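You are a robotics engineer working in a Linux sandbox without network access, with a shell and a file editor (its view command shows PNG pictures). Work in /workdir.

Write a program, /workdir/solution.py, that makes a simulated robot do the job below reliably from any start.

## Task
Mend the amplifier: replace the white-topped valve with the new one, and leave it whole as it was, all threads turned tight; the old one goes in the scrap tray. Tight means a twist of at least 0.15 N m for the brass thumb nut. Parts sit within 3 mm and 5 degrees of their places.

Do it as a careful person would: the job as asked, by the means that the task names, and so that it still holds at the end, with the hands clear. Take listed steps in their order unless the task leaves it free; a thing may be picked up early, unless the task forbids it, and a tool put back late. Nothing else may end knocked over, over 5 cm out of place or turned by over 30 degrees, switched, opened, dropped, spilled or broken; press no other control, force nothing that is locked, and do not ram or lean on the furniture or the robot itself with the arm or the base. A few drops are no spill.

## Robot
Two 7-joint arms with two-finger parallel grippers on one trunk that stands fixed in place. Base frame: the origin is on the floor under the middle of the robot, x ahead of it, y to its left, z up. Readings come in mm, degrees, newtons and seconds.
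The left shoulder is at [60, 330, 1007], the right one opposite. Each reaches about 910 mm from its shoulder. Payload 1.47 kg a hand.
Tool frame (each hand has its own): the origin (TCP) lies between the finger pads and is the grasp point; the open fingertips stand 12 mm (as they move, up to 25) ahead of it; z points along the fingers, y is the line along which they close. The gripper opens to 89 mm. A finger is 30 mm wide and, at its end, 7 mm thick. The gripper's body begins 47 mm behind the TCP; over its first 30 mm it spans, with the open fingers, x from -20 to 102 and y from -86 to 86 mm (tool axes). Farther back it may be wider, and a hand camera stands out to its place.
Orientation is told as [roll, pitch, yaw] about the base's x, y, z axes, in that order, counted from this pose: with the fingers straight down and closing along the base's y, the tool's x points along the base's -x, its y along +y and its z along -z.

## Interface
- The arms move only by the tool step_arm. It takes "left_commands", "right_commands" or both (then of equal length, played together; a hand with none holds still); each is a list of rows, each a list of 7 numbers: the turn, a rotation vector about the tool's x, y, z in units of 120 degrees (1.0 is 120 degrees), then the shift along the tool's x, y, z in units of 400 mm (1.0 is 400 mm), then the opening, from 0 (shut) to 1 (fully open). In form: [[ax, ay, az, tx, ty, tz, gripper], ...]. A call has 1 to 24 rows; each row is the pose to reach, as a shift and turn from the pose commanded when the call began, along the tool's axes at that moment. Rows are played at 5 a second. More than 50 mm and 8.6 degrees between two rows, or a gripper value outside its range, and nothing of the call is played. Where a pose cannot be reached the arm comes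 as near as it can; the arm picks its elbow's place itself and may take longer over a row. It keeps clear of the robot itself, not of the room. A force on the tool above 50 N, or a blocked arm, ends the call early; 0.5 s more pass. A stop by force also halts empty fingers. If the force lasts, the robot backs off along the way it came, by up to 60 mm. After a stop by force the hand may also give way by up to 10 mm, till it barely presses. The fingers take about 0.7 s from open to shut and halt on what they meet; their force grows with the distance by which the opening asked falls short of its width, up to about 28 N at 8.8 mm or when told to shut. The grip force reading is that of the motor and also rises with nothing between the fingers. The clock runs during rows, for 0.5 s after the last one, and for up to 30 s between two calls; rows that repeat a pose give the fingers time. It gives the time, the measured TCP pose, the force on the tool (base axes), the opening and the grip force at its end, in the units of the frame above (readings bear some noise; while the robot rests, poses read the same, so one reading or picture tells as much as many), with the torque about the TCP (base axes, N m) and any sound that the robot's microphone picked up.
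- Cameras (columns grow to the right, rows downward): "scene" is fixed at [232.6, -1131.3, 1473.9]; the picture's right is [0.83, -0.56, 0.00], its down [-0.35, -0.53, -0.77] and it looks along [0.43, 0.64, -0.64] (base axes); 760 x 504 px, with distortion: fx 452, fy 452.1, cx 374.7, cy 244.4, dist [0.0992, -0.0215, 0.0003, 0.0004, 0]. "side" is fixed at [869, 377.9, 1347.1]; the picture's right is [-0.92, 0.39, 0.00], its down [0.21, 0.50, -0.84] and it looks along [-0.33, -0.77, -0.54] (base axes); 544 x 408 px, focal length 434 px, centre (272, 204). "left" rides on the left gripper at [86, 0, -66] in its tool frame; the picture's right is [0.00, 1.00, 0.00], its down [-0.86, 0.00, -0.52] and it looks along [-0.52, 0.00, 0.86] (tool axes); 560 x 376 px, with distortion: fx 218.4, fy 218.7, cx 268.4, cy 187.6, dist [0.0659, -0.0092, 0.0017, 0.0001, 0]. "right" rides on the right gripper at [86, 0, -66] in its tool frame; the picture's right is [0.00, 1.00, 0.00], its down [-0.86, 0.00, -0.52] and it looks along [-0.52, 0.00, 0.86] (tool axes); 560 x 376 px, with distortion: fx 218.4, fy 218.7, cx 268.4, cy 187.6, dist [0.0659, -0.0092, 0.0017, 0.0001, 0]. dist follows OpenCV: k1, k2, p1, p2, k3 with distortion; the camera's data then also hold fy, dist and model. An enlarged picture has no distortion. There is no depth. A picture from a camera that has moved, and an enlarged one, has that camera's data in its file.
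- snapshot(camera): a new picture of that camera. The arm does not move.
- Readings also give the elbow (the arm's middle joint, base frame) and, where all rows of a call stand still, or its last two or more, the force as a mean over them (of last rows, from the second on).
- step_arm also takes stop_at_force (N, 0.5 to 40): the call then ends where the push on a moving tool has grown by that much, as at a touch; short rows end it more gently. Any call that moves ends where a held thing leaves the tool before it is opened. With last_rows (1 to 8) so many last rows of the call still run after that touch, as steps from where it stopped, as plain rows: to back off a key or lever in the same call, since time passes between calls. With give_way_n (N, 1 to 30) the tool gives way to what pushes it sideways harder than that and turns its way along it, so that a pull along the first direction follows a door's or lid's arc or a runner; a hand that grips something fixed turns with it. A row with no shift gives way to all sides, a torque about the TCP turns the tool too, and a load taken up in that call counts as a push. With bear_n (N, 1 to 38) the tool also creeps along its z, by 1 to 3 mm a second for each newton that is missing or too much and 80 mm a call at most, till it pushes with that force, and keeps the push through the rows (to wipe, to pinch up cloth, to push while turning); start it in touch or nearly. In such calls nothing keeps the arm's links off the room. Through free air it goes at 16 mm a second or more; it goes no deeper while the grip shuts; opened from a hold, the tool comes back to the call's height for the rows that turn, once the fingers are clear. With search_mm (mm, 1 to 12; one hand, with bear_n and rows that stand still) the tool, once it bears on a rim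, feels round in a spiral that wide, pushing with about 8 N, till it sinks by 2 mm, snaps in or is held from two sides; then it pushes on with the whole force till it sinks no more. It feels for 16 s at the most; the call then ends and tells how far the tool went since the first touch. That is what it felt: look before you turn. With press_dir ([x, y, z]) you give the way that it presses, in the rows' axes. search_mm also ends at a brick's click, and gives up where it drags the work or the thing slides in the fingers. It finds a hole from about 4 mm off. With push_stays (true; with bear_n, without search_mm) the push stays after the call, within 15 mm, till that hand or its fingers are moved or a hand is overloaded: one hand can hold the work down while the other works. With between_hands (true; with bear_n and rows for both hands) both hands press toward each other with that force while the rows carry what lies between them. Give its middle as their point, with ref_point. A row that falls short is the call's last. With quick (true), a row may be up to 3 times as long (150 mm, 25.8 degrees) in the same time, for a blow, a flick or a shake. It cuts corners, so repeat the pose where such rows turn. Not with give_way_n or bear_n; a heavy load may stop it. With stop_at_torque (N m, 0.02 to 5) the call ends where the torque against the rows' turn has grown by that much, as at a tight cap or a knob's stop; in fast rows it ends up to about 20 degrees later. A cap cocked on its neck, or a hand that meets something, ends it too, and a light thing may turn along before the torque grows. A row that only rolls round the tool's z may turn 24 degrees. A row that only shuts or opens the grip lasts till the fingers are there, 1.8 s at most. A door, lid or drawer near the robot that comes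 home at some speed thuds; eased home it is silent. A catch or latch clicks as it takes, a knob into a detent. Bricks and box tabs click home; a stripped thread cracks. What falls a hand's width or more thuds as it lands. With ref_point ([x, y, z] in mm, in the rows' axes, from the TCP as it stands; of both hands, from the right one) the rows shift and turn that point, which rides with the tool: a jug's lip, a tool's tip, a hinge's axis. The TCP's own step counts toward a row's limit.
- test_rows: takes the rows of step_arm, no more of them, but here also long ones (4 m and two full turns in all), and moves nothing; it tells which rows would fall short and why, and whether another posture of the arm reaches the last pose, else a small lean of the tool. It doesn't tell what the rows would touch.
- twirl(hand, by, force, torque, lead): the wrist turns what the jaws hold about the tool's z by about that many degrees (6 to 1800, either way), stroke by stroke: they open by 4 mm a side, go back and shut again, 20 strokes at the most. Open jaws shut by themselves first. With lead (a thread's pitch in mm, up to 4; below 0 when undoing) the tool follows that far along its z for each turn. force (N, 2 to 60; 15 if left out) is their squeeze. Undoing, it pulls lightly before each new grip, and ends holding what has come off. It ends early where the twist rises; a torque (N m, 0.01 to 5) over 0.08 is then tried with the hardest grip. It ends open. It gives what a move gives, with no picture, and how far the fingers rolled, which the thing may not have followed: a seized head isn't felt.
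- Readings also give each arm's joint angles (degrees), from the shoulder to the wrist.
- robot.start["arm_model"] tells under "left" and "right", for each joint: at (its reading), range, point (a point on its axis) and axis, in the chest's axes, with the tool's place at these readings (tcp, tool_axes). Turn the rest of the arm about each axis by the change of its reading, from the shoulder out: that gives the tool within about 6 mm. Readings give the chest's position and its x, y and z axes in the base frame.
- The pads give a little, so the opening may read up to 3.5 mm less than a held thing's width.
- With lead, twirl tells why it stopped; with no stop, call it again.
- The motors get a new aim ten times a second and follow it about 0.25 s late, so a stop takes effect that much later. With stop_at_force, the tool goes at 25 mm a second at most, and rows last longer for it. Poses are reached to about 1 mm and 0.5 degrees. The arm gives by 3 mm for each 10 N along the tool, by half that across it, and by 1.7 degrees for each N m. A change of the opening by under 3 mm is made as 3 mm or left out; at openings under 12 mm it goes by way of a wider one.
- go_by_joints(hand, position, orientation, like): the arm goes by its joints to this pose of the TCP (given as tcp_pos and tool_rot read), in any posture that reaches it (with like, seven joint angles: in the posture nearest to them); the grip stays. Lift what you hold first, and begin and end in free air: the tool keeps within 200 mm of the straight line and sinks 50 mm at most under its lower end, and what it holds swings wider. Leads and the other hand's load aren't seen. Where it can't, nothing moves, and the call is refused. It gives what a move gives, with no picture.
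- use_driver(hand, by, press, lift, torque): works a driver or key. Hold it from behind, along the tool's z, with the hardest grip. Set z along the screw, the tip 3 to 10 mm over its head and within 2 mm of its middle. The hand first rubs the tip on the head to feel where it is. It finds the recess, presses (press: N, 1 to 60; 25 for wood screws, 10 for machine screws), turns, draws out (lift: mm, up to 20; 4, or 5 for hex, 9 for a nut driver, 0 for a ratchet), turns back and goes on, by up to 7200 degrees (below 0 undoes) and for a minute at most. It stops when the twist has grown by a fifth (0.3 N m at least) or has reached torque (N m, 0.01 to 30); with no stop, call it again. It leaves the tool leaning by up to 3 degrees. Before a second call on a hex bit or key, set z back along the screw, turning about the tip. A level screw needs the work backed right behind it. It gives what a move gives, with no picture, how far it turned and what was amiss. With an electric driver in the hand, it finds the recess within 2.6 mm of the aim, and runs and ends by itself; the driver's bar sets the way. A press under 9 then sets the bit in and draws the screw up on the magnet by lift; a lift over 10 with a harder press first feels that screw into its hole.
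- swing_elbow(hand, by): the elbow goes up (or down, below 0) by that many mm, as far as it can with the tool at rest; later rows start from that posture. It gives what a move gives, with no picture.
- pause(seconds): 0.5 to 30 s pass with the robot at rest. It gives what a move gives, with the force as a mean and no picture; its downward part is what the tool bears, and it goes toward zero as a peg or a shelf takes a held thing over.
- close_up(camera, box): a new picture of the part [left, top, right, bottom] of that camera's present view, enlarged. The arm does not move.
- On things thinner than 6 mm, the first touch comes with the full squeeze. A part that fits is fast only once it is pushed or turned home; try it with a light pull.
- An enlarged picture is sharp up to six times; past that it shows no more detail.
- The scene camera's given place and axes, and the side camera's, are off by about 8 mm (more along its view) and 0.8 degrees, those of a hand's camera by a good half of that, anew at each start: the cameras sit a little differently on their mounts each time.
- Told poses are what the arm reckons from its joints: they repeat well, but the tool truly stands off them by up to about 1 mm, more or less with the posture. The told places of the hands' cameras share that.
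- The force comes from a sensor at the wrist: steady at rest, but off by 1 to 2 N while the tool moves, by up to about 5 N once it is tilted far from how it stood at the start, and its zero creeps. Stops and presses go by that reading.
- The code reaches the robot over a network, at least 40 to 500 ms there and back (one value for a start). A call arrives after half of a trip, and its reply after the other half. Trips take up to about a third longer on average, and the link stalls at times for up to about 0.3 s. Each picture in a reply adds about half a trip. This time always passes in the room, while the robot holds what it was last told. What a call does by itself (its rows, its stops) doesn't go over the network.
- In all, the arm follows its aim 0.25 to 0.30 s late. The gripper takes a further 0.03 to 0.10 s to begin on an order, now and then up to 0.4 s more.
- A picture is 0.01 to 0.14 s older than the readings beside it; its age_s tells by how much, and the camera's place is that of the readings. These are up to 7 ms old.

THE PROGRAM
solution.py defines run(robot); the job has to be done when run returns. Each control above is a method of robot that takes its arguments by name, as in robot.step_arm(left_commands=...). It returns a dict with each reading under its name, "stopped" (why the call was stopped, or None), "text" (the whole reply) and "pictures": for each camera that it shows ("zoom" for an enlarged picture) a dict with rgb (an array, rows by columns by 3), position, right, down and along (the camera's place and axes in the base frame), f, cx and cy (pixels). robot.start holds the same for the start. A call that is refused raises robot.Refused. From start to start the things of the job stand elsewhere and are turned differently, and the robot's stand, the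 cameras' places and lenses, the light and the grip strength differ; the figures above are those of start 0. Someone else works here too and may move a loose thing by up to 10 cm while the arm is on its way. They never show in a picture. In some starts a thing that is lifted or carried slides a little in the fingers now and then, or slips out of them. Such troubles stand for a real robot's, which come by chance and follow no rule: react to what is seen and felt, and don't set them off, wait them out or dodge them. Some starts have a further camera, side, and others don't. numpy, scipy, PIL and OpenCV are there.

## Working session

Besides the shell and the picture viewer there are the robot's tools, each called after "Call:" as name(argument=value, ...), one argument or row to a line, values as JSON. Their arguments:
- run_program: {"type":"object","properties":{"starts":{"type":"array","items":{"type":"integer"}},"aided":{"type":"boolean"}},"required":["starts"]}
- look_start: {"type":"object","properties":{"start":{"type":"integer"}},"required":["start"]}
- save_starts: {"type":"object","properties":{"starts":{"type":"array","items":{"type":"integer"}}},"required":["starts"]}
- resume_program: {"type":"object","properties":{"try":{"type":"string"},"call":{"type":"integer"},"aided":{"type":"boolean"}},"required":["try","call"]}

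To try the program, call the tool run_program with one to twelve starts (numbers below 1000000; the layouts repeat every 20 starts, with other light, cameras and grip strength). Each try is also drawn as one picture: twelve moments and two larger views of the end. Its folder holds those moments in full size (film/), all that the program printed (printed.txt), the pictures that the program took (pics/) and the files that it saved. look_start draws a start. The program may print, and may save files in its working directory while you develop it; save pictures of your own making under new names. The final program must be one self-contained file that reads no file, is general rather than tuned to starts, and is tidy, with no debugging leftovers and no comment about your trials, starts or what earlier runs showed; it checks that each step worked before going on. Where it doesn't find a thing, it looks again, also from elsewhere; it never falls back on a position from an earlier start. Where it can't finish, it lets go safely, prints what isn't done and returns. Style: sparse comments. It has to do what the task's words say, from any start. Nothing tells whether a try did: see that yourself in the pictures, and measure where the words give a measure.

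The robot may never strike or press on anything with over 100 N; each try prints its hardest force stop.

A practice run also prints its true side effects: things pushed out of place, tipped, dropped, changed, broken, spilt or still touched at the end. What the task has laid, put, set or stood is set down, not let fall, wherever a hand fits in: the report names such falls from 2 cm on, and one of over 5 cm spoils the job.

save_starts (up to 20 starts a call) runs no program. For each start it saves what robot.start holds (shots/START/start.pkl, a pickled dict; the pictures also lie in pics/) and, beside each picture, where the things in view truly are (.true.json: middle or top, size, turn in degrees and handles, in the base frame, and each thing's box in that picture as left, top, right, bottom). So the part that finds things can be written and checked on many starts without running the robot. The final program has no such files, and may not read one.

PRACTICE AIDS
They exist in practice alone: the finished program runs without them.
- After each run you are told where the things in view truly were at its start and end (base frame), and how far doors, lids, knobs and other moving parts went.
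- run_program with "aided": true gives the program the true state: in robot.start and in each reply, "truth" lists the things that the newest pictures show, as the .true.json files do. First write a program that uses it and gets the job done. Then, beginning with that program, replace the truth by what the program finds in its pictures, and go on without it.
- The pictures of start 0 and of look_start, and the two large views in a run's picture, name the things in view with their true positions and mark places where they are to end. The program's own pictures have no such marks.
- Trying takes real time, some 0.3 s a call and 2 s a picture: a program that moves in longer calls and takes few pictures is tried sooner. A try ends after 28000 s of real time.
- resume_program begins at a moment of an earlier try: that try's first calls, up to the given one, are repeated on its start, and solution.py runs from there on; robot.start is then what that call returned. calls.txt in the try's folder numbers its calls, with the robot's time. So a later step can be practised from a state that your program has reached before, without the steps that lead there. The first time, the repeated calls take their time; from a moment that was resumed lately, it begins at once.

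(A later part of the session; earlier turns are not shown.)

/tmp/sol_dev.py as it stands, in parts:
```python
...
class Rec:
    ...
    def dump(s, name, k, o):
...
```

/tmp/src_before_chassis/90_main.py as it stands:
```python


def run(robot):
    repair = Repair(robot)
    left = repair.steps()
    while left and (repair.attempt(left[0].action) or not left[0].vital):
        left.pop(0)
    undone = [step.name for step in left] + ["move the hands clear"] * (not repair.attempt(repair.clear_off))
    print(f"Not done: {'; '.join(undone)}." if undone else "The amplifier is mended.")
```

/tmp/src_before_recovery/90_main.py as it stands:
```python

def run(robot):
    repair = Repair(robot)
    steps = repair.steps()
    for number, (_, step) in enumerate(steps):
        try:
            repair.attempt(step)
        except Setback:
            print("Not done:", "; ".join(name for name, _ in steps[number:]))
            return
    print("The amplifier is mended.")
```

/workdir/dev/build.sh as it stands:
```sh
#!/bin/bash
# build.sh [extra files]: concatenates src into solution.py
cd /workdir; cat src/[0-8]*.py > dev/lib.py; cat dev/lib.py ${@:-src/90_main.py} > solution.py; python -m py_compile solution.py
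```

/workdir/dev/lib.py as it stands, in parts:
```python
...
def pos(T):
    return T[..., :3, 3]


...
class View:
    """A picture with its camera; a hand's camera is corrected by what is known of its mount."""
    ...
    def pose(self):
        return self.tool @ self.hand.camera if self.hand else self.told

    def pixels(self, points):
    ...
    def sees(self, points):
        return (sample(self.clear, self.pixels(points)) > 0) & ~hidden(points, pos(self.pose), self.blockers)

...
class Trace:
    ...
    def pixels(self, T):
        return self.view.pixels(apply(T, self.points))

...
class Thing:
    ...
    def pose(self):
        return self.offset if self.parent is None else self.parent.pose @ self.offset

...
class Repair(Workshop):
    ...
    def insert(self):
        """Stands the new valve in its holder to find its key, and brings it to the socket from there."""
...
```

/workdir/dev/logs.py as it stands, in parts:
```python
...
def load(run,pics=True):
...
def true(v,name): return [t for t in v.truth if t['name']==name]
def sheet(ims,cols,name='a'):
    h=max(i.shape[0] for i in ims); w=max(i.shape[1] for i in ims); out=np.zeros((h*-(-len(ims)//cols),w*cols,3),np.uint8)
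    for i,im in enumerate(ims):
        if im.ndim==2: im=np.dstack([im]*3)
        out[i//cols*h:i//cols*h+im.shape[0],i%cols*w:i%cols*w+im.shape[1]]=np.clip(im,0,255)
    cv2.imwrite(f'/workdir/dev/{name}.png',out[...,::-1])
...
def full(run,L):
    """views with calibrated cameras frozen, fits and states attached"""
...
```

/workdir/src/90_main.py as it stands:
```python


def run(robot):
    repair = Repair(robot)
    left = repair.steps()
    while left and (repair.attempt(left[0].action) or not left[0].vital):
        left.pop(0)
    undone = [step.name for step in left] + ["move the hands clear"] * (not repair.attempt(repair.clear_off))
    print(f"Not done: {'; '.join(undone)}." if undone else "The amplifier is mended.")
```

```bash
cd /workdir && cat dev/logs.py dev/t_show.py dev/rec.py dev/main.py dev/opt.py dev/sb.sh dev/x_alley.py dev/x_slip.py
```

```text
import pickle,glob,cv2,numpy as np
def load(run,pics=True):
    d=sorted(glob.glob(f'/workdir/runs/{run}'))[0]; out=[]
    with open(d+'/log.pkl','rb') as f:
        while True:
            try: r=pickle.load(f)
            except Exception: break
            if pics:
                for p in r[3]['pictures'].values(): p['rgb']=cv2.imdecode(p['rgb'],1)
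            out.append(r)
    return out
class Fake:
    def __init__(s,L): s.camera=L.CAMERA; s.pose=None; s.opening=88.8; s.offsets=[]; s.calibrated=False; s.load=L.NOTHING
def views(run,L):
    """list of (n,view,cam,kind,stack,tag,truth)"""
    H={h:Fake(L) for h in('left','right')}; out=[]; truth=None
    for n,name,k,o,st,tag in load(run):
        for h in H:
            if h+'_tcp_pos' in o:
                T=L.shift(o[h+'_tcp_pos']); T[:3,:3]=L.Rotation.from_euler('xyz',o[h+'_tool_rot'],degrees=True).as_matrix()@L.DOWN[:3,:3]; H[h].pose=T; H[h].opening=o[h+'_opening']; H[h].name=h
        truth=o.get('truth') or truth
        for c,p in o['pictures'].items():
            cam=k.get('camera',c); v=L.View(p,H.get(cam)); v.n,v.cam,v.kind,v.stack,v.tag,v.truth=n,cam,c,st,tag,truth
            out.append(v)
    return out
def true(v,name): return [t for t in v.truth if t['name']==name]
def sheet(ims,cols,name='a'):
    h=max(i.shape[0] for i in ims); w=max(i.shape[1] for i in ims); out=np.zeros((h*-(-len(ims)//cols),w*cols,3),np.uint8)
    for i,im in enumerate(ims):
        if im.ndim==2: im=np.dstack([im]*3)
        out[i//cols*h:i//cols*h+im.shape[0],i%cols*w:i%cols*w+im.shape[1]]=np.clip(im,0,255)
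    cv2.imwrite(f'/workdir/dev/{name}.png',out[...,::-1])
def draw(v,L,outline,T,k=2,crop=None):
    t=L.Trace(v,outline,T); t.match(T,.8); im=cv2.resize(v.rgb,None,fx=k,fy=k,interpolation=cv2.INTER_CUBIC); uv=(t.pixels(T)+.5)*k-.5
    for p,w,m in zip(uv,t.weight,t.misses(T)): cv2.circle(im,tuple(np.round(p*8).astype(int)),9,(0,255,0) if w>.3 and abs(m)<.6 else (255,0,255),-1,cv2.LINE_AA,3)
    if crop:
        c=np.clip((uv.min(0)+uv.max(0))/2,np.array(crop)/2,np.array(im.shape[1::-1])-np.array(crop)/2).astype(int); im=im[max(c[1]-crop[1]//2,0):c[1]+crop[1]//2,max(c[0]-crop[0]//2,0):c[0]+crop[0]//2]
    return im

def start_views(s,L):
    import json
    d=pickle.load(open(f'/workdir/shots/{s}/start.pkl','rb')); out=[]; T={}
    for f in glob.glob(f'/workdir/shots/{s}/pics/*.true.json'):
        for t in json.load(open(f))['things']: T[(t['name'],tuple(t.get('centre',t.get('top'))))]=t
    for c,p in d['pictures'].items():
        h=None
        if c in('left','right'):
            h=Fake(L); h.pose=L.shift(d[c+'_tcp_pos']); h.pose[:3,:3]=L.Rotation.from_euler('xyz',d[c+'_tool_rot'],degrees=True).as_matrix()@L.DOWN[:3,:3]
        v=L.View(p,h); v.cam=c; v.truth=list(T.values()); out.append(v)
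    return out

def full(run,L):
    """views with calibrated cameras frozen, fits and states attached"""
    H={h:Fake(L) for h in('left','right')}; out=[]; truth=None; amp=None; fits=[]
    for n,name,k,o,st,tag in load(run):
        if name=='cal': H[o['hand']].camera=o['camera']; H[o['hand']].calibrated=True; amp=o['amp']
        if name=='fit' and out: out[-1].fits.append(o)
        if name=='state': state=o
        for h in H:
            if h+'_tcp_pos' in o:
                T=L.shift(o[h+'_tcp_pos']); T[:3,:3]=L.Rotation.from_euler('xyz',o[h+'_tool_rot'],degrees=True).as_matrix()@L.DOWN[:3,:3]; H[h].pose=T; H[h].opening=o[h+'_opening']; H[h].name=h
        truth=o.get('truth') or truth
        for c,p in o['pictures'].items():
            cam=k.get('camera',c); v=L.View(p,H.get(cam)); v.n,v.cam,v.kind,v.stack,v.tag,v.truth,v.amp,v.fits=n,cam,c,st,tag,truth,amp,[]
            v.tcp=H[cam].pose if cam in H else None
            out.append(v)
    return out
import sys; sys.path.insert(0,'dev')
from logs import *; import lib as L; from lib import *
# usage: t_show.py cols run:n ...
K={'amplifier':Amplifier,'scrap tray':Tray,'valve holder':Holder,'bar':Bar,'first nut':Nut,'second nut':Nut,'socket':Socket}
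ims=[]; cache={}
for a in sys.argv[2:]:
    run,n=a.split(':'); V=cache.setdefault(run,None) or full(run,L); cache[run]=V
    v=[v for v in V if v.n>=int(n)][0]; v0=v.rgb
    for f in v.fits[-3:]:
        v.rgb=v0; im=draw(v,L,K.get(f['thing'],Valve)('a').outline,f['pose'],1)
        m=(im!=v0).any(-1); out=v0.copy() if f is v.fits[-3:][0] else out; out[m]=im[m]
    ims.append(cv2.putText((out if v.fits else v0).copy(),'%s:%d'%(run[4:],v.n),(5,20),0,.6,(255,255,0),2))
sheet(ims,int(sys.argv[1]))


import pickle, sys, traceback
np.set_printoptions(precision=2, suppress=True, linewidth=170)


class Rec:
    """dev only: logs calls"""
    def __init__(s, robot):
        s.r, s.start, s.Refused = robot, robot.start, robot.Refused
        s.f = open('log.pkl', 'wb'); s.t = open('trace.txt', 'w'); s.n = 0; s.truth = robot.start.get('truth'); s.tag = ''
        s.dump('start', {}, robot.start)
    def dump(s, name, k, o):
        o = dict(o)
        o['pictures'] = {c: dict(p, rgb=cv2.imencode('.png', p['rgb'])[1]) for c, p in o.get('pictures', {}).items()}
        who = sys._getframe(2); st = []
        while who and len(st) < 8:
            st.append(who.f_code.co_name); who = who.f_back
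        pickle.dump((s.n, name, k, o, st, s.tag), s.f); s.f.flush()
        h = k.get('hand') or k.get('camera') or ('left' if 'left_commands' in k else 'right')
        if h + '_tcp_pos' in o:
            g = lambda x: str(o[h + '_' + x]).replace(', ', ' ')
            ex = [l for l in o.get('text', '').split('\n') if l and not l.startswith(('left_', 'right_', 'chest', 'clock', 'truth', 'right joints', 'left joints', 'stops so far'))]
            print(s.n, '%.0f' % o['clock'], name[:5], h[0], '<'.join(x for x in st if x not in ('play', 'line', 'f', 'run', '<module>', 'guarded', 'attempt', '_run_code', '_run_module_as_main', 'detour', 'by_joints'))[:44], g('tcp_pos'), g('tool_rot'), 'F', g('contact_force'), 'T', g('wrist_torque'), 'o', g('opening'),
                  {a[-6:]: b for a, b in k.items() if a not in ('press_dir', 'left_commands', 'right_commands', 'hand', 'position', 'orientation', 'like', 'camera', 'box')} or '', ' | '.join(ex).replace('the force on the tool changed by as much as was asked', 'force').split('; the commanded')[0][:160] if name not in ('snapshot', 'close_up') else '', file=s.t, flush=True)
    def note(s, *a): print('#', *a, file=s.t, flush=True)
    def __getattr__(s, name):
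        def f(**k):
            s.n += 1
            try: o = getattr(s.r, name)(**k)
            except s.Refused as e:
                s.note('REFUSED', name, str(e)[:300]); raise
            if o.get('truth'): s.truth = o['truth']
            s.dump(name, k, o); return o
        return f

NAMES = {'amplifier': 'valve power amplifier', 'scrap tray': 'scrap tray', 'valve holder': 'valve holder', 'bar': 'retaining bar', 'first nut': 'brass thumb nut', 'second nut': 'brass thumb nut', 'old valve': 'white-topped valve', 'new valve': 'valve'}
MID = {'amplifier': 81, 'scrap tray': 15, 'valve holder': 12, 'bar': -6, 'first nut': 6.5, 'second nut': 6.5}


def err(R, t):
    c = [x for x in (R.truth or []) if x['name'] == NAMES.get(t.name)]
    if not c or t.offset is None: return ''
    p = apply(t.pose, [[0, 0, MID.get(t.name, 0)]])[0]
    x = min(c, key=lambda x: np.linalg.norm(p - x['centre']))
    return 'err %s yaw %.1f/%s tilt %.1f/%s' % (np.round(p - x['centre'], 1), wrap(yaw_of(t.pose) + 90), x['yaw'], slant(t.pose), x['tilt'])


def run(robot):
    import time, copy
    R = Rec(robot)
    def hook(cls, name, after):
        f0 = getattr(cls, name)
        def f(*a, **k):
            t0 = time.process_time(); r = f0(*a, **k); after(r, time.process_time() - t0, *a); return r
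        setattr(cls, name, f)
    def onfit(r, dt, t, v, reach):
        o, p = t.offset, t.parent; t0 = t.pose; t.put(r[0], p)
        R.note('fit', t.name, 'reach', reach, 'sup %.2f' % r[1], 'moved', np.round(pos(r[0]) - pos(t0), 1), err(R, t), '%.1fs' % dt); t.offset = o
        R.dump('fit', {}, dict(thing=t.name, prior=t0, pose=r[0], sup=r[1], reach=reach, camera=v.hand.camera if v.hand else None))
    fit0 = Workshop.confirm
    def confirm(w, t, v, reach=7):
        f0 = t.fit
        def f(v, reach):
            t0 = time.process_time(); r = f0(v, reach); onfit(r, time.process_time() - t0, t, v, reach); return r
        t.fit = f
        try: return fit0(w, t, v, reach)
        finally: del t.fit
    Workshop.confirm = confirm
    hook(Nut, 'fit', lambda r, dt, t, v, reach: reach == 14 and onfit(r, dt, t, v, reach))
    hook(Workshop, 'calibrate', lambda r, dt, w, h: (R.note('cal', h.name, pos(inv(CAMERA) @ h.camera), rotvec(inv(CAMERA) @ h.camera), err(R, w.amp), '%.1fs' % dt), R.dump('cal', {}, dict(hand=h.name, camera=h.camera, amp=w.amp.pose))))
    hook(Workshop, 'route', lambda r, dt, w, t, *a: R.note('route', t.name, '%.1f' % r.cost, r.hand and (r.hand.name, 'lean %.0f' % slant(r.grip @ DOWN), np.round(pos(r.grip)), 'goal', np.round(pos(r.goal)), 'tilt %.0f' % slant(r.goal)), '%.1fs' % dt))
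    hook(Workshop, 'carry', lambda r, dt, w, h, *a: R.note('held', h.held.name, err(R, h.held)))
    hook(Workshop, 'let_go', lambda r, dt, w, h, *a: R.note('let go', *[(t.name, err(R, t)) for t in w.things if t.offset is not None and gap(t.pose, a[0]) < 1]))
    hook(Repair, 'wrench', lambda r, dt, w, n: R.note('wrench', r.hand.name, 'lean %.0f' % slant(r.grip @ DOWN), r.low, r.high, '%.1fs' % dt))
    hook(Valve, 'stripe', lambda r, dt, t, v: R.note('stripe', r, r is not None and wrap(yaw_of(t.pose) + r + 90), err(R, t)))
    Setback.__init__ = lambda e, m: R.note('SETBACK', m)
    hook(Workshop, 'perched', lambda r, dt, w, t, g, *a: R.note('perched', t.name, len(g), r, err(R, t), '%.1fs' % dt))
    repair = Repair(R)
    if 'RESUME' in globals(): RESUME(repair, R)
    steps = (repair.steps() + [Step('clear', repair.clear_off)])[globals().get('FIRST', 0):globals().get('LAST', 99)]
    def save():
        st = dict(things={t.name: {k: (v.name if k == 'parent' and v is not None else v) for k, v in t.__dict__.items() if k != 'perch'} for t in repair.things},
                  hands={h.name: dict(camera=h.camera, calibrated=h.calibrated, offsets=h.offsets, jaws=h.jaws) for h in repair.hands})
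        R.dump('state', {}, st)
    for number, (name, step, vital) in enumerate(steps):
        R.note('=====', name); R.tag = name; save()
        def guarded():
            try: step()
            finally: pass
        try:
            if not repair.attempt(guarded, globals().get('TRIES', 7)):
                print('Not done:', name)
                if vital: return
        except Exception:
            R.note(traceback.format_exc()); print('CRASH', name, traceback.format_exc()[-300:]); return
    print('done, calls', R.n)
TRIES=5
#!/bin/bash
# sb.sh run [before]: lines before each setback
for d in /workdir/runs/$1; do echo "=== $d"; grep -v "regrip\|twist<unscrew" $d/trace.txt | grep -B${2:-3} "SETBACK\|Traceback" | sed -E 's/ T \[[^]]*\]//' | cut -c1-${3:-210}; done

def RESUME(repair, R):
    """practice only: leaves a nut on the chassis"""
    rng = np.random.default_rng(int(abs(R.start['left_joint angles'][0] * 100) + R.start['pictures']['scene']['rgb'].sum() % 1000))
    when = rng.choice(['take off the first nut', 'take off the second nut', 'tighten the second nut', 'tighten the nuts']); todo = [when]
    lift0 = Workshop.lift
    def lift(w, hand, thing, *a):
        lift0(w, hand, thing, *a)
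        if not (todo and R.tag == when and isinstance(thing, Nut)): return
        for _ in range(50):
            y = rng.choice([-1, 1]) * rng.uniform(60, 125); T = w.amp.pose @ flat(rng.uniform(1, 6), y, 162, rng.uniform(0, 360))
            if hand.rate((T @ inv(thing.offset))[None], 34, w.obstacles(hand), 3)[0] < np.inf: break
        todo.clear(); hand.travel(up(30) @ T @ inv(thing.offset)); hand.glide(T @ inv(thing.offset))
        hand.play([hand.aim] * 4, 40); hand.play([hand.aim] * 4, 0); hand.stopped = 'the held thing left the tool'
        R.snapshot(camera='scene'); c = [t for t in R.truth if t['name'] == NAMES[thing.name]]
        msg = ['DROP', when, round(y), '->', *[(np.round(apply(inv(w.amp.pose), [t['centre']])[0]).tolist(), t['tilt']) for t in c]]
        R.note(*msg); print(*msg); hand.check_hold()
    Workshop.lift = lift
TRIES = 6

def RESUME(repair, R):
    """practice only: lets things fall so that the recovery gets exercised"""
    rng = np.random.default_rng(int(abs(R.start['left_joint angles'][0] * 100) + R.start['pictures']['scene']['rgb'].sum() % 1000))
    seen, plan = set(), {}
    lift0, play0, joints0 = Workshop.lift, Hand.play, Hand.by_joints
    def drop(hand):
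        thing = hand.held; plan.clear(); T = thing.pose
        play0(hand, [hand.aim] * 4, thing.gape + 10); play0(hand, [hand.aim] * 4, 0)
        if hand.opening > 3: play0(hand, [hand.aim] * 3, thing.gape + 10); hand.opening = 0
        hand.stopped = 'the held thing left the tool'
        o = R.snapshot(camera='scene')
        c = [t for t in R.truth if t['name'] == NAMES[thing.name]]
        msg = ['DROP', thing.name, np.round(apply(inv(repair.amp.pose), [pos(T)])[0]).tolist(), '->', *[(np.round(apply(inv(repair.amp.pose), [t['centre']])[0]).tolist(), t['tilt']) for t in c]]
        R.note(*msg); print(*msg)
    def due(hand):
        if hand.held and 'k' in plan:
            plan['k'] -= 1
            if plan['k'] < 0: drop(hand); return True
    def lift(w, hand, thing, *a):
        key = thing.name, R.tag, thing.parent and thing.parent.name
        plan.clear()
        if key not in seen and key[:2] + (None,) not in seen and rng.random() < ODDS[type(thing).__name__]: plan['k'] = rng.choice(WHEN)
        seen.add(key); lift0(w, hand, thing, *a)
    def play(hand, *a, **k):
        r = play0(hand, *a, **k)
        return False if 'stop_at_force' not in k and 'bear_n' not in k and due(hand) or k.get('stop_at_force') == 22 and due(hand) else r
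    def by_joints(hand, *a):
        joints0(hand, *a); due(hand)
    Workshop.lift, Hand.play, Hand.by_joints = lift, play, by_joints
    for name in ('touch', 'let_go'):
        def wrap_(f): return lambda *a, **k: (plan.clear(), f(*a, **k))[1]
        setattr(Workshop, name, wrap_(getattr(Workshop, name)))
ODDS = dict(Nut=.7, Bar=.4, Valve=.35); WHEN = [0, 0, 1, 1, 2, 3]; TRIES = 6
```

```bash
cd /workdir && dev/build.sh >/dev/null; python -W ignore dev/t_show.py 3 037_start108:260 037_start108:266 037_start108:301 037_start108:303 037_start108:309 037_start108:312 037_start108:328; grep -n "^#" runs/037_start108/trace.txt | sed -n '1,200p' | grep -A70 DROP | cut -c1-170 | head -70
```

```text
339:# DROP tighten the second nut -72 -> ([4.0, -70.0, 56.0], 180) ([151.0, -202.0, 6.0], 0)
340:# SETBACK the second nut slipped out of the fingers
350:# fit second nut reach 14 sup 0.62 moved [ 1.7  2.3 12.4] err [ 102.7 -569.8  -45.6] yaw 24.1/-3.0 tilt 107.5/180 14.6s
351:# fit second nut reach 3 sup 0.63 moved [ 0.2 -0.2 -2.8] err [ 102.9 -569.8  -47.9] yaw 30.5/-3.0 tilt 103.2/180 0.4s
352:# route second nut inf None 0.0s
360:# fit second nut reach 14 sup 0.03 moved [-10.1  -5.   -8.6] err [  21.4 -559.1  -54.9] yaw 54.0/-3.0 tilt 90.0/180 21.2s
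361:# fit second nut reach 3 sup 0.03 moved [ 0. -0.  0.] err [  21.3 -559.2  -54.9] yaw 54.0/-3.0 tilt 90.0/180 0.4s
363:# fit second nut reach 14 sup 0.14 moved [ 21.7 -20.4   0. ] err [  39.5 -567.8  -54.9] yaw 162.0/-3.0 tilt 90.0/180 19.2s
364:# fit second nut reach 3 sup 0.14 moved [ 0.6 -2.8  0. ] err [  39.7 -570.5  -54.9] yaw 162.0/-3.0 tilt 90.0/180 0.2s
369:# fit second nut reach 14 sup 0.70 moved [-6.5  7.9  9.9] err [ 103.5 -528.6  -44.3] yaw -26.2/-3.0 tilt 74.2/180 20.4s
370:# fit second nut reach 3 sup 0.71 moved [ 1.1 -0.4 -2.4] err [ 104.7 -529.   -46.7] yaw -27.3/-3.0 tilt 75.1/180 0.7s
371:# route second nut inf None 0.1s
380:# fit second nut reach 14 sup 0.42 moved [16.1 -7.1 17. ] err [  35.6 -530.   -35.1] yaw 90.5/-3.0 tilt 123.7/180 20.6s
381:# fit second nut reach 3 sup 0.43 moved [ 1.6 -1.1 -0.3] err [  38.  -530.7  -36.3] yaw 90.2/-3.0 tilt 133.9/180 1.0s
384:# fit second nut reach 14 sup 0.16 moved [  8.2 -13.4  -1.1] err [  49.2 -536.7  -32.6] yaw -162.0/-3.0 tilt 90.0/180 19.6s
385:# fit second nut reach 3 sup 0.16 moved [-0.1 -0.2  0. ] err [  49.2 -536.9  -32.6] yaw -162.0/-3.0 tilt 90.0/180 0.3s
389:# fit second nut reach 14 sup 0.38 moved [-3.   9.2 11.7] err [  78.2 -526.6  -44.3] yaw -18.0/-3.0 tilt 90.0/180 17.3s
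390:# fit second nut reach 3 sup 0.41 moved [ 0.8 -0.   0. ] err [  78.9 -526.6  -44.3] yaw -18.0/-3.0 tilt 90.0/180 0.2s
394:# fit second nut reach 14 sup 0.86 moved [ 2.5 -2.  -1.4] err [  81.1 -527.7  -42.4] yaw -16.9/-3.0 tilt 59.5/180 17.2s
395:# fit second nut reach 3 sup 0.85 moved [ 0.4 -0.3 -0.7] err [  81.4 -528.   -43. ] yaw -17.0/-3.0 tilt 59.7/180 0.5s
396:# route second nut 16.2 ('right', 'lean 55', array([-19.,   0.,  12.]), 'goal', array([ 640., -660.,  749.]), 'tilt 35') 1.9s
400:# fit second nut reach 7 sup 0.29 moved [-2.  -3.5 -3.9] err [  78.9 -530.7  -45.9] yaw 29.7/-3.0 tilt 48.4/180 0.7s
401:# SETBACK the second nut is no longer in its place
406:# fit second nut reach 14 sup 0.63 moved [-13.4   6.    8.3] err [ 102.8 -460.   -44.5] yaw -15.8/-3.0 tilt 60.3/180 16.7s
407:# fit second nut reach 3 sup 0.63 moved [-0.   0.1  0.5] err [ 102.8 -459.8  -43.9] yaw -15.5/-3.0 tilt 59.5/180 0.8s
408:# route second nut 20.2 ('right', 'lean 90', array([-18.,  -0.,  16.]), 'goal', array([ 640., -660.,  749.]), 'tilt 35') 1.1s
412:# fit second nut reach 7 sup 0.38 moved [-1.9  5.9 -0.1] err [ 101.2 -454.6  -45.7] yaw 22.6/-3.0 tilt 75.7/180 0.8s
413:# SETBACK the second nut is no longer in its place
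418:# fit second nut reach 14 sup 0.62 moved [ 2.2 -5.5 18.1] err [  82.7 -529.8  -40.5] yaw 18.7/-3.0 tilt 114.4/180 17.0s
419:# fit second nut reach 3 sup 0.60 moved [ 0.1 -0.2 -0.2] err [  82.8 -530.   -40.8] yaw 18.5/-3.0 tilt 114.7/180 0.9s
420:# route second nut 17.3 ('right', 'lean 55', array([-19.,   0.,  12.]), 'goal', array([ 640., -660.,  749.]), 'tilt 35') 1.8s
425:# fit second nut reach 7 sup 0.62 moved [-3.7  3.5  2. ] err [  79.2 -526.3  -38.5] yaw 20.2/-3.0 tilt 111.9/180 1.0s
428:# SETBACK the fingers met something beside the second nut
429:# ===== tighten the nuts
432:# wrench right lean 0 68.0 360.0 0.6s
433:# route first nut 3.7 ('right', 'lean 0', array([ 0., -0., 26.]), 'goal', array([ 607., -203.,  896.]), 'tilt 0') 0.1s
438:# fit first nut reach 7 sup 0.95 moved [ 0.1 -0.1  0. ] err [ 1.7 -0.9  0.5] yaw -150.0/27.0 tilt 0.0/0 0.1s
445:# fit amplifier reach 7 sup 0.75 moved [0. 0. 0.] err [-0.3  0.5  0. ] yaw -110.0/-110.0 tilt 0.0/0 0.6s
446:# held first nut err [0.9 0.  0.6] yaw -110.1/68.0 tilt 0.1/1
483:# let go ('first nut', 'err [-0.2  0.9 -0.5] yaw -110.0/39.0 tilt 0.0/0')
487:# fit second nut reach 14 sup 0.62 moved [ 5.4 -7.8 18. ] err [ 168.6 -401.6 -142.3] yaw 18.8/39.0 tilt 120.7/0 16.2s
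488:# fit second nut reach 3 sup 0.63 moved [-0.4  0.8  0.7] err [ 168.1 -400.7 -141.4] yaw 20.1/39.0 tilt 118.3/0 0.5s
489:# route second nut 17.4 ('right', 'lean 55', array([-19.,   0.,  12.]), 'goal', array([ 640., -660.,  749.]), 'tilt 35') 1.9s
494:# fit second nut reach 7 sup 0.62 moved [-3.3  4.3  1.7] err [ 164.6 -396.2 -139.4] yaw 21.7/39.0 tilt 115.2/0 0.9s
497:# SETBACK the fingers met something beside the second nut
504:# fit second nut reach 14 sup 0.63 moved [-10.4   5.8   3. ] err [ 177.  -436.1 -151.2] yaw -18.2/39.0 tilt 64.0/0 11.5s
505:# fit second nut reach 3 sup 0.63 moved [ 0.1 -1.4 -1.6] err [ 177.1 -437.4 -152.5] yaw -16.9/39.0 tilt 60.9/0 0.4s
506:# route second nut inf None 0.0s
515:# fit second nut reach 14 sup 0.02 moved [ 6.5 14.  -1.6] err [  97.9 -419.7 -157.2] yaw -54.0/39.0 tilt 90.0/0 11.9s
516:# fit second nut reach 3 sup 0.03 moved [-1.2  0.3  0. ] err [  96.7 -419.2 -157.2] yaw -54.0/39.0 tilt 90.0/0 0.2s
518:# fit second nut reach 14 sup 0.28 moved [4.1 9.9 0. ] err [ 106.4 -401.5 -157.2] yaw -162.0/39.0 tilt 90.0/0 10.4s
519:# fit second nut reach 3 sup 0.28 moved [-0.1  0.   0. ] err [ 106.3 -401.5 -157.2] yaw -162.0/39.0 tilt 90.0/0 0.1s
524:# fit second nut reach 14 sup 0.52 moved [-5.3 11.9 11.7] err [ 189.5 -325.4 -145.3] yaw 18.0/39.0 tilt 90.0/0 12.1s
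525:# fit second nut reach 3 sup 0.52 moved [-0.1  0.   0. ] err [ 189.5 -325.3 -145.3] yaw 18.0/39.0 tilt 90.0/0 0.2s
528:# fit second nut reach 14 sup 0.81 moved [-0.7 -3.7 -2.4] err [ 188.1 -327.4 -143.3] yaw -16.9/39.0 tilt 47.9/0 12.4s
529:# fit second nut reach 3 sup 0.81 moved [-0.   0.2  0.1] err [ 188.2 -327.3 -143.2] yaw -17.0/39.0 tilt 48.3/0 0.5s
530:# route second nut 15.4 ('right', 'lean 55', array([-10.,  -0.,  25.]), 'goal', array([ 640., -660.,  749.]), 'tilt 35') 2.8s
534:# fit second nut reach 7 sup 0.30 moved [-2.2 -5.2 -3.4] err [ 185.8 -331.4 -145.7] yaw 21.3/39.0 tilt 35.2/0 0.5s
535:# SETBACK the second nut is no longer in its place
540:# fit second nut reach 14 sup 0.65 moved [-9.9  5.4  3.3] err [ 173.9 -431.7 -150.5] yaw -18.0/39.0 tilt 60.8/0 13.4s
541:# fit second nut reach 3 sup 0.65 moved [-0.  -0.  -0.2] err [ 173.9 -431.7 -150.7] yaw -18.2/39.0 tilt 61.2/0 0.4s
542:# route second nut inf None 0.0s
551:# fit second nut reach 14 sup 0.06 moved [27.8 -5.8  5.1] err [ 118.4 -437.1 -148.8] yaw -54.0/39.0 tilt 90.0/0 11.3s
552:# fit second nut reach 3 sup 0.16 moved [-1.  -2.6  0. ] err [ 119.  -440.5 -148.8] yaw -54.0/39.0 tilt 90.0/0 0.1s
554:# fit second nut reach 14 sup 0.00 moved [  1.9 -18.5   0. ] err [ 118.9 -454.2 -148.8] yaw -54.0/39.0 tilt 90.0/0 11.0s
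555:# fit second nut reach 3 sup 0.00 moved [ 1.1 -0.1  0. ] err [ 119.3 -453.2 -148.8] yaw -54.0/39.0 tilt 90.0/0 0.2s
559:# fit second nut reach 14 sup 0.73 moved [-4.9  6.7  8.9] err [ 168.4 -423.9 -146.5] yaw -28.2/39.0 tilt 75.9/0 12.0s
560:# fit second nut reach 3 sup 0.75 moved [ 1.1 -0.4 -2.3] err [ 169.6 -424.3 -148.9] yaw -28.8/39.0 tilt 76.4/0 0.6s
561:# route second nut inf None 0.0s
570:# fit second nut reach 14 sup 0.00 moved [13.4 -8.4  3.2] err [ 106.8 -420.8 -147.3] yaw 162.0/39.0 tilt 90.0/0 12.3s
```

View /workdir/dev/a.png

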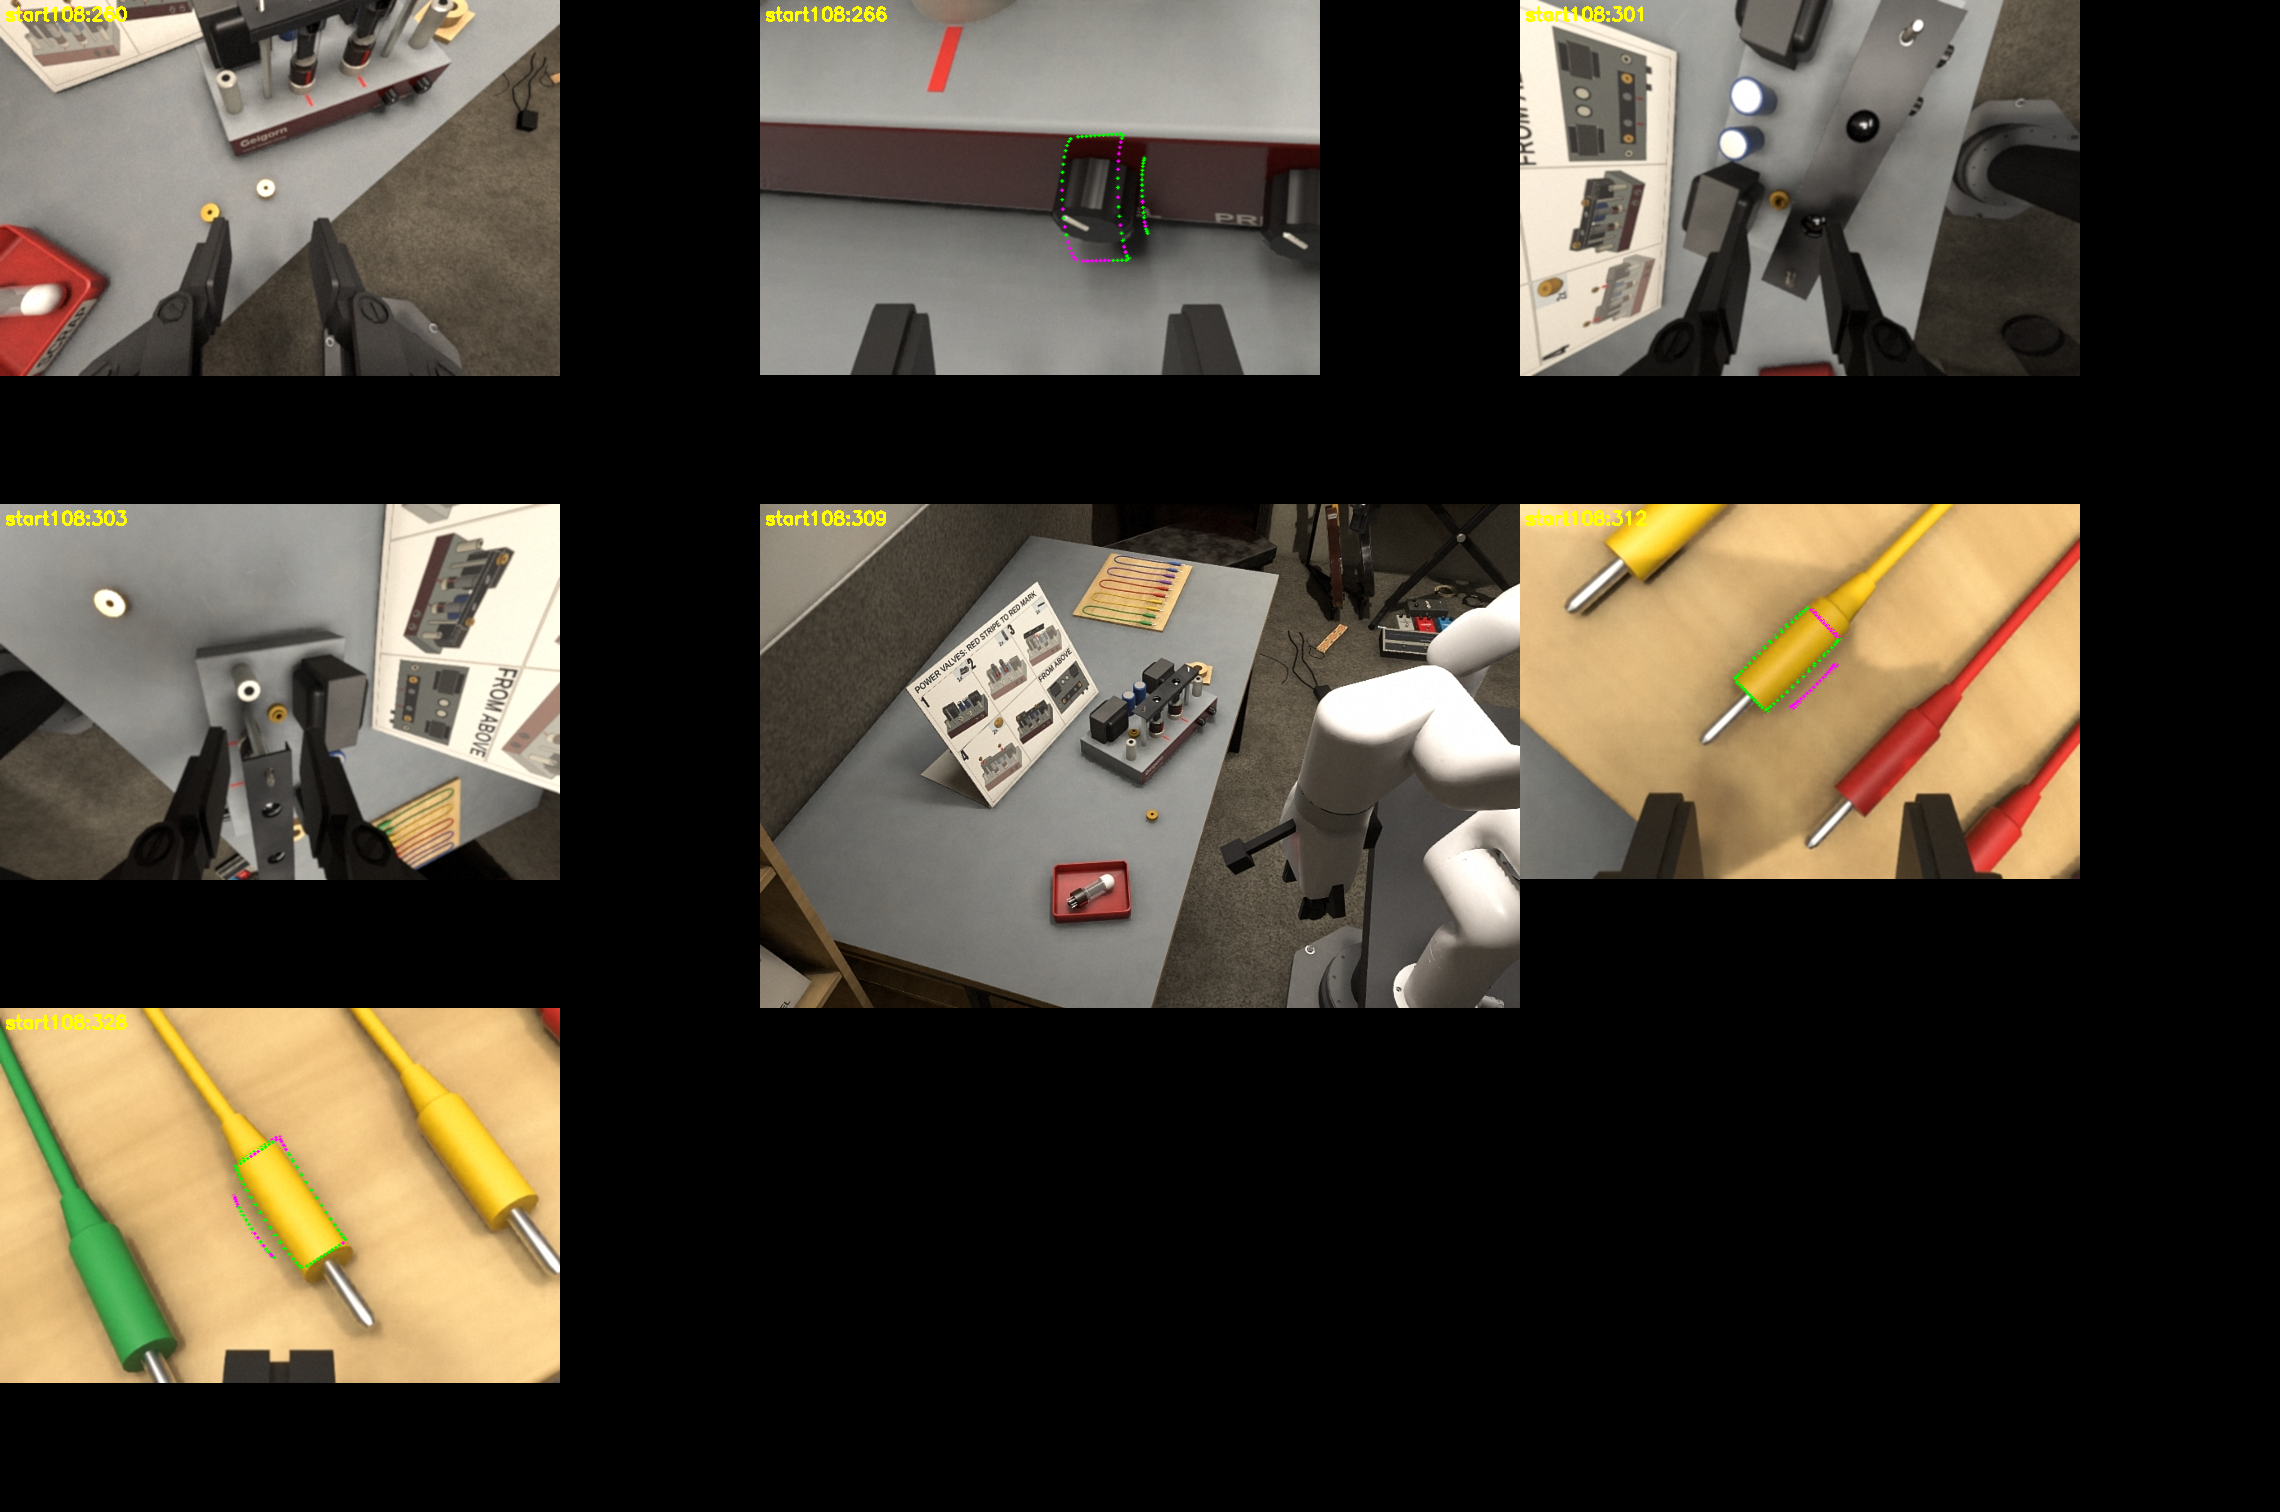

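```bash
cd /workdir && cat dev/t_seek.py dev/restore.py dev/x_res.py; ls runs | sed 's/_start.*//' | uniq -c | tail -16; grep -c "lookouts" runs/0[23]*/trace.txt | grep -v ":0" | tr '\n' ' '
```

```text
import sys,json,time; sys.path.insert(0,'dev')
from logs import *; import lib as L; from lib import *
np.set_printoptions(precision=0,suppress=True,linewidth=170)
lay=pickle.load(open('dev/layouts.pkl','rb'))
ims=[]
for s in range(20):
    V=start_views(s,L)
    if len(sys.argv)>1: V=[v for v in V if v.cam!='side']
    t0=time.time()
    t=true(V[0],'valve power amplifier')[0]
    A,sa=seek(V,AMP_PATCHES,np.arange(90,271,4.))
    box=[(*pos(A)[:2],yaw_of(A),85,150,10,900)]
    Tr,st=seek(V,TRAY_PATCHES,np.arange(0,180,10.),avoid=box)
    H,sh=seek(V,HOLDER_PATCHES,np.arange(0,90,15.),avoid=box)
    N,sn=seek(V,VALVE_PATCHES,np.arange(0,360,15.),avoid=box)
    Lf,sl=seek(V,LEAFLET_PATCHES,np.arange(100,261,4.),step=8,avoid=box)
    tt=true(V[0],'amplifier leaflet')
    e=lambda T,p:'%4.0f'%np.linalg.norm(pos(T)[:2]-p[:2]) if p is not None else '   ?'
    print('%2d amp'%s,e(A,np.array(t['centre'])),'%3.0f %.2f'%(wrap(yaw_of(A)-t['yaw']+90),sa),'| tray',e(Tr,lay[s]['tray']),'%.2f'%st,'| holder',e(H,lay[s]['holder']),'%.2f'%sh,'| valve',e(N,lay[s]['new']),'%.2f'%sn,'| leaf',pos(Lf)[:2],'%.0f %.2f'%(yaw_of(Lf),sl),tt and (tt[0]['centre'][:2],tt[0]['yaw']),'%.1fs'%(time.time()-t0))
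    if s in(0,5):
        for v in V[:3]:
            ims.append(cv2.resize(np.dstack([v.colours['wood']*255,v.colours['bench']*160+v.colours['paper']*255,v.colours['paper']*255+(1-v.clear)*150.]),(560,376)))
            for p in v.pixels(apply(Lf@up(-740),LEAFLET_PATCHES[0][1]))*560/v.size[0]: cv2.circle(ims[-1],tuple(p.astype(int).tolist()),3,(255,0,0),-1)
sheet(ims,3)
"""rebuild a Repair from a run's last state dump before call n (no robot)"""
import sys; sys.path.insert(0,'/workdir/dev')
from logs import *; import lib as L; from lib import *
np.set_printoptions(precision=1, suppress=True, linewidth=170)
def restore(run,n=99999,tag=None):
    R=load(run); 
    class Robot:
        class Refused(Exception): pass
        start=R[0][3]
    w=Repair(Robot); names={t.name:t for t in w.things}|{h.name:h for h in w.hands}
    for m,name,k,o,st,tg in R:
        if m>n: break
        if name=='state':
            for t,d in o['things'].items():
                names[t].__dict__.update(d); names[t].parent=names.get(d['parent'])
            for h,d in o['hands'].items(): names[h].__dict__.update(d)
            if tg==tag: break
        if 'left_tcp_pos' in o:
            for h in w.hands: h.read(o); h.aim=h.pose
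        if name=='snapshot':
            c=k['camera']; w.views.append(View(o['pictures'][c],names.get(c)))
    return w

def _load(run):
    out = []
    with open(f'/workdir/runs/{run}/log.pkl', 'rb') as f:
        while True:
            try: r = pickle.load(f)
            except Exception: break
            out.append(r)
    return out


def _pics(o): return {c: dict(p, rgb=cv2.imdecode(p['rgb'], 1)) for c, p in o['pictures'].items()}


_init = Workshop.__init__
def _init2(w, robot):
    robot.start = dict(robot.start, pictures=_pics(_load(RUN)[0][3])); _init(w, robot)
Workshop.__init__ = _init2


def RESUME(w, R):
    names = {t.name: t for t in w.things} | {h.name: h for h in w.hands}; w.views = []
    for m, name, k, o, st, tg in _load(RUN):
        if name == 'state':
            for t, d in o['things'].items():
                names[t].__dict__.update(d); names[t].parent = names.get(d['parent'])
            for h, d in o['hands'].items(): names[h].__dict__.update(d)
            if tg == TAG: break
        if 'left_tcp_pos' in o:
            for h in w.hands: h.read(o)
        if name in ('snapshot', 'start'):
            w.views += [View(p, names.get(c)) for c, p in _pics(o).items()]
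    for h in w.hands: h.read(R.start); h.aim = h.pose; h.jaws = h.opening
    w.working = names[WORKING]
    globals()['FIRST'] = [s.name for s in w.steps()].index(TAG)
    if 'AFTER' in globals(): AFTER(w, R)
     10 022
     12 023
      1 024
      1 025
      1 026
      1 027
      1 028
     12 029
      6 030
      1 031
      1 032
      8 033
      1 034
      1 035
      1 036
      8 037
runs/022_start22/trace.txt:9 runs/022_start23/trace.txt:8 runs/022_start32/trace.txt:6 runs/022_start33/trace.txt:5 runs/022_start34/trace.txt:3 runs/022_start35/trace.txt:9 runs/022_start36/trace.txt:30 runs/022_start37/trace.txt:7 runs/022_start38/trace.txt:8 runs/022_start39/trace.txt:8 runs/023_start40/trace.txt:7 runs/023_start41/trace.txt:6 runs/023_start50/trace.txt:7 runs/023_start51/trace.txt:8 runs/023_start52/trace.txt:7 runs/023_start53/trace.txt:6 runs/023_start54/trace.txt:4 runs/023_start55/trace.txt:6 runs/023_start56/trace.txt:14 runs/023_start57/trace.txt:6 runs/023_start58/trace.txt:8 runs/023_start59/trace.txt:9 runs/024_start56/trace.txt:5 runs/030_start61/trace.txt:9 runs/030_start64/trace.txt:8 runs/030_start65/trace.txt:42 runs/030_start67/trace.txt:6 runs/030_start69/trace.txt:5 runs/030_start70/trace.txt:8 runs/033_start100/trace.txt:13 runs/033_start101/trace.txt:9 runs/033_start102/trace.txt:44 runs/033_start103/trace.txt:8 runs/033_start104/trace.txt:8 runs/033_start105/trace.txt:8 runs/033_start106/trace.txt:36 runs/033_start107/trace.txt:12 runs/037_start108/trace.txt:37 runs/037_start109/trace.txt:9 runs/037_start110/trace.txt:19 runs/037_start111/trace.txt:7 runs/037_start112/trace.txt:7 runs/037_start113/trace.txt:7 runs/037_start114/trace.txt:8 runs/037_start115/trace.txt:18 
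```

```bash
cd /workdir && cat > dev/mk_nut.py <<'E'
"""collects wide views and close-ups that show loose nuts, with the truth"""
import sys; sys.path.insert(0,'dev')
from logs import *; import lib as L; from lib import *
import os
out=[]
for d in sorted(glob.glob('runs/0[23]*')):
    run=os.path.basename(d)
    if not os.path.exists(d+'/log.pkl') or run<'020': continue
    if 'nut' not in ''.join(l for l in open(d+'/trace.txt') if 'SETBACK' in l): continue
    for v in full(run,L):
        if v.truth and v.amp is not None and ('search' in v.stack or 'recognise' in v.stack or 'lookouts' in v.stack):
            out.append(dict(run=run,n=v.n,kind=v.kind,cam=v.cam,stack=v.stack,rgb=cv2.imencode('.png',v.rgb)[1],clear=cv2.imencode('.png',v.clear)[1],pose=v.pose,focal=v.focal,centre=v.centre,dist=v.dist,truth=v.truth,amp=v.amp,fits=v.fits,tag=v.tag))
pickle.dump(out,open('dev/nut.pkl','wb'))
import collections
print(collections.Counter((o['run'],o['kind']=='zoom') for o in out))
E
python -W ignore dev/mk_nut.py; python - <<'E'
import pickle
o=pickle.load(open('/workdir/dev/nut.pkl','rb'))
for t in o[-1]['truth']: print(t)
E
```

```text
Counter({('037_start108', True): 62, ('037_start108', False): 35, ('037_start115', True): 33, ('037_start110', True): 29, ('033_start103', False): 21, ('033_start107', False): 17, ('022_start23', True): 16, ('037_start115', False): 16, ('033_start100', False): 13, ('033_start101', False): 13, ('022_start23', False): 12, ('022_start39', True): 12, ('037_start110', False): 11, ('022_start35', True): 10, ('022_start39', False): 10, ('022_start35', False): 9, ('033_start105', False): 9, ('033_start107', True): 9, ('037_start112', False): 9, ('022_start37', False): 8, ('023_start52', False): 8, ('033_start105', True): 8, ('037_start109', True): 8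, ('037_start111', False): 8, ('037_start113', False): 8, ('022_start33', False): 7, ('033_start100', True): 7, ('033_start101', True): 7, ('033_start103', True): 7, ('037_start112', True): 7, ('023_start52', True): 6, ('037_start109', False): 6, ('022_start34', True): 5, ('022_start37', True): 5, ('037_start113', True): 5, ('037_start114', False): 5, ('037_start114', True): 5, ('022_start34', False): 4, ('037_start111', True): 4, ('022_start33', True): 3})
{'name': 'valve power amplifier', 'centre': [693.0, -189.0, 821.0], 'size': [300.0, 170.0, 161.0], 'yaw': -58.0, 'tilt': 0, 'foot_top_z': [740.0, 901.0]}
{'name': 'retaining bar', 'centre': [675.0, -195.0, 877.0], 'size': [196.0, 39.0, 12.0], 'yaw': -41.0, 'tilt': 29, 'foot_top_z': [850.0, 904.0]}
{'name': 'valve', 'centre': [641.0, -178.0, 840.0], 'size': [32.0, 32.0, 98.0], 'yaw': -58.0, 'tilt': 2, 'foot_top_z': [791.0, 890.0]}
{'name': 'valve', 'centre': [677.0, -241.0, 840.0], 'size': [32.0, 32.0, 98.0], 'yaw': -60.0, 'tilt': 1, 'foot_top_z': [791.0, 889.0]}
{'name': 'brass thumb nut', 'centre': [635.0, -99.0, 801.0], 'size': [23.0, 24.0, 13.0], 'yaw': -41.0, 'tilt': 90, 'foot_top_z': [790.0, 813.0]}
{'name': 'brass thumb nut', 'centre': [705.0, -299.0, 796.0], 'size': [23.0, 24.0, 13.0], 'yaw': 164.0, 'tilt': 180, 'foot_top_z': [790.0, 803.0]}
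{'name': 'white-topped valve', 'centre': [664.0, 208.0, 759.0], 'size': [32.0, 32.0, 98.0], 'yaw': -82.0, 'tilt': 92, 'foot_top_z': [736.0, 782.0]}
{'name': 'poweramp scrap', 'top': [654.0, 204.0, 744.0], 'size': [104.0, 134.0], 'yaw': -118.0}
{'name': 'power amplifier level knob', 'centre': [652.0, -298.0, 771.0], 'handles': [[651.0, -299.0, 771.0]], 'moves': 'turns', 'axis': [0.85, 0.52, 0.0], 'pivot': [657.0, -295.0, 771.0], 'now': 100.0, 'shut_open': [0.0, 270.0]}
{'name': 'power amplifier presence knob', 'centre': [675.0, -337.0, 771.0], 'handles': [[674.0, -337.0, 771.0]], 'moves': 'turns', 'axis': [0.85, 0.52, 0.0], 'pivot': [681.0, -333.0, 771.0], 'now': 100.0, 'shut_open': [0.0, 270.0]}
{'name': 'valve holder', 'centre': [626.0, -526.0, 752.0], 'size': [70.0, 70.0, 24.0], 'yaw': -75.0, 'tilt': 0, 'foot_top_z': [740.0, 764.0]}
{'name': 'amplifier leaflet', 'centre': [968.0, -253.0, 873.0], 'size': [420.0, 193.0, 265.0], 'yaw': -87.0, 'tilt': 0, 'foot_top_z': [740.0, 1005.0]}
{'name': 'green mini plug', 'centre': [794.0, -632.0, 754.0], 'size': [10.0, 10.0, 50.0], 'yaw': -90.0, 'tilt': 90, 'foot_top_z': [749.0, 759.0]}
{'name': 'green mini plug', 'centre': [794.0, -668.0, 754.0], 'size': [10.0, 10.0, 50.0], 'yaw': -90.0, 'tilt': 90, 'foot_top_z': [749.0, 759.0]}
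{'name': 'yellow mini plug', 'centre': [794.0, -702.0, 754.0], 'size': [10.0, 10.0, 50.0], 'yaw': -90.0, 'tilt': 90, 'foot_top_z': [749.0, 759.0]}
{'name': 'green synth cable', 'centre': [905.0, -650.0, 751.0], 'corners': [[817.0, -668.0, 754.0], [980.0, -665.0, 751.0], [980.0, -637.0, 751.0], [817.0, -632.0, 754.0]], 'top_z': 754.0}
```

```bash
cd /workdir && cat > dev/nutdata.py <<'E'
import sys; sys.path.insert(0,'/workdir/dev')
from logs import *; import lib as L; from lib import *
np.set_printoptions(precision=2,suppress=True,linewidth=170)
def data(zoom=None):
    out=[]
    for o in pickle.load(open('/workdir/dev/nut.pkl','rb')):
        if zoom is not None and (o['kind']=='zoom')!=zoom: continue
        T=o['pose']; v=View(dict(rgb=cv2.imdecode(o['rgb'],1),f=o['focal'][0],fy=o['focal'][1],cx=o['centre'][0],cy=o['centre'][1],dist=o['dist'],position=pos(T),right=T[:3,0],down=T[:3,1],along=T[:3,2]))
        v.clear=cv2.imdecode(o['clear'],0)
        for k in('run','n','kind','cam','stack','truth','amp','fits','tag'): setattr(v,k,o[k])
        v.nuts=true(v,'brass thumb nut'); out.append(v)
    return out
def crop(v,p,mm=30,size=96):
    uv=v.pixels(np.array([p],float))[0]; r=mm*v.focal[0]/((np.array(p)-pos(v.pose))@v.pose[:3,2]); k=size/2/r
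    return cv2.warpAffine(v.rgb,np.array([[k,0,size/2-k*uv[0]],[0,k,size/2-k*uv[1]]]),(size,size),flags=cv2.INTER_CUBIC)
E
cat > /tmp/g.py <<'E'
import sys; sys.path.insert(0,'/workdir/dev')
from nutdata import *
ims=[];seen=set()
for v in data(False):
    for t in v.nuts:
        p=np.array(t['centre'])
        key=(v.run,tuple(p//6),tuple(pos(v.pose)//40))
        if p[2]<870 and v.sees(p[None])[0] and key not in seen and ('lookouts' in v.stack):
            seen.add(key); im=crop(v,p,28,80); ims.append(cv2.putText(im,'%s:%d'%(v.run[9:],v.n),(1,9),0,.33,(0,255,255),1))
print(len(ims)); sheet(ims[:220],20)
E
python -W ignore /tmp/g.py
```

```text
59
```

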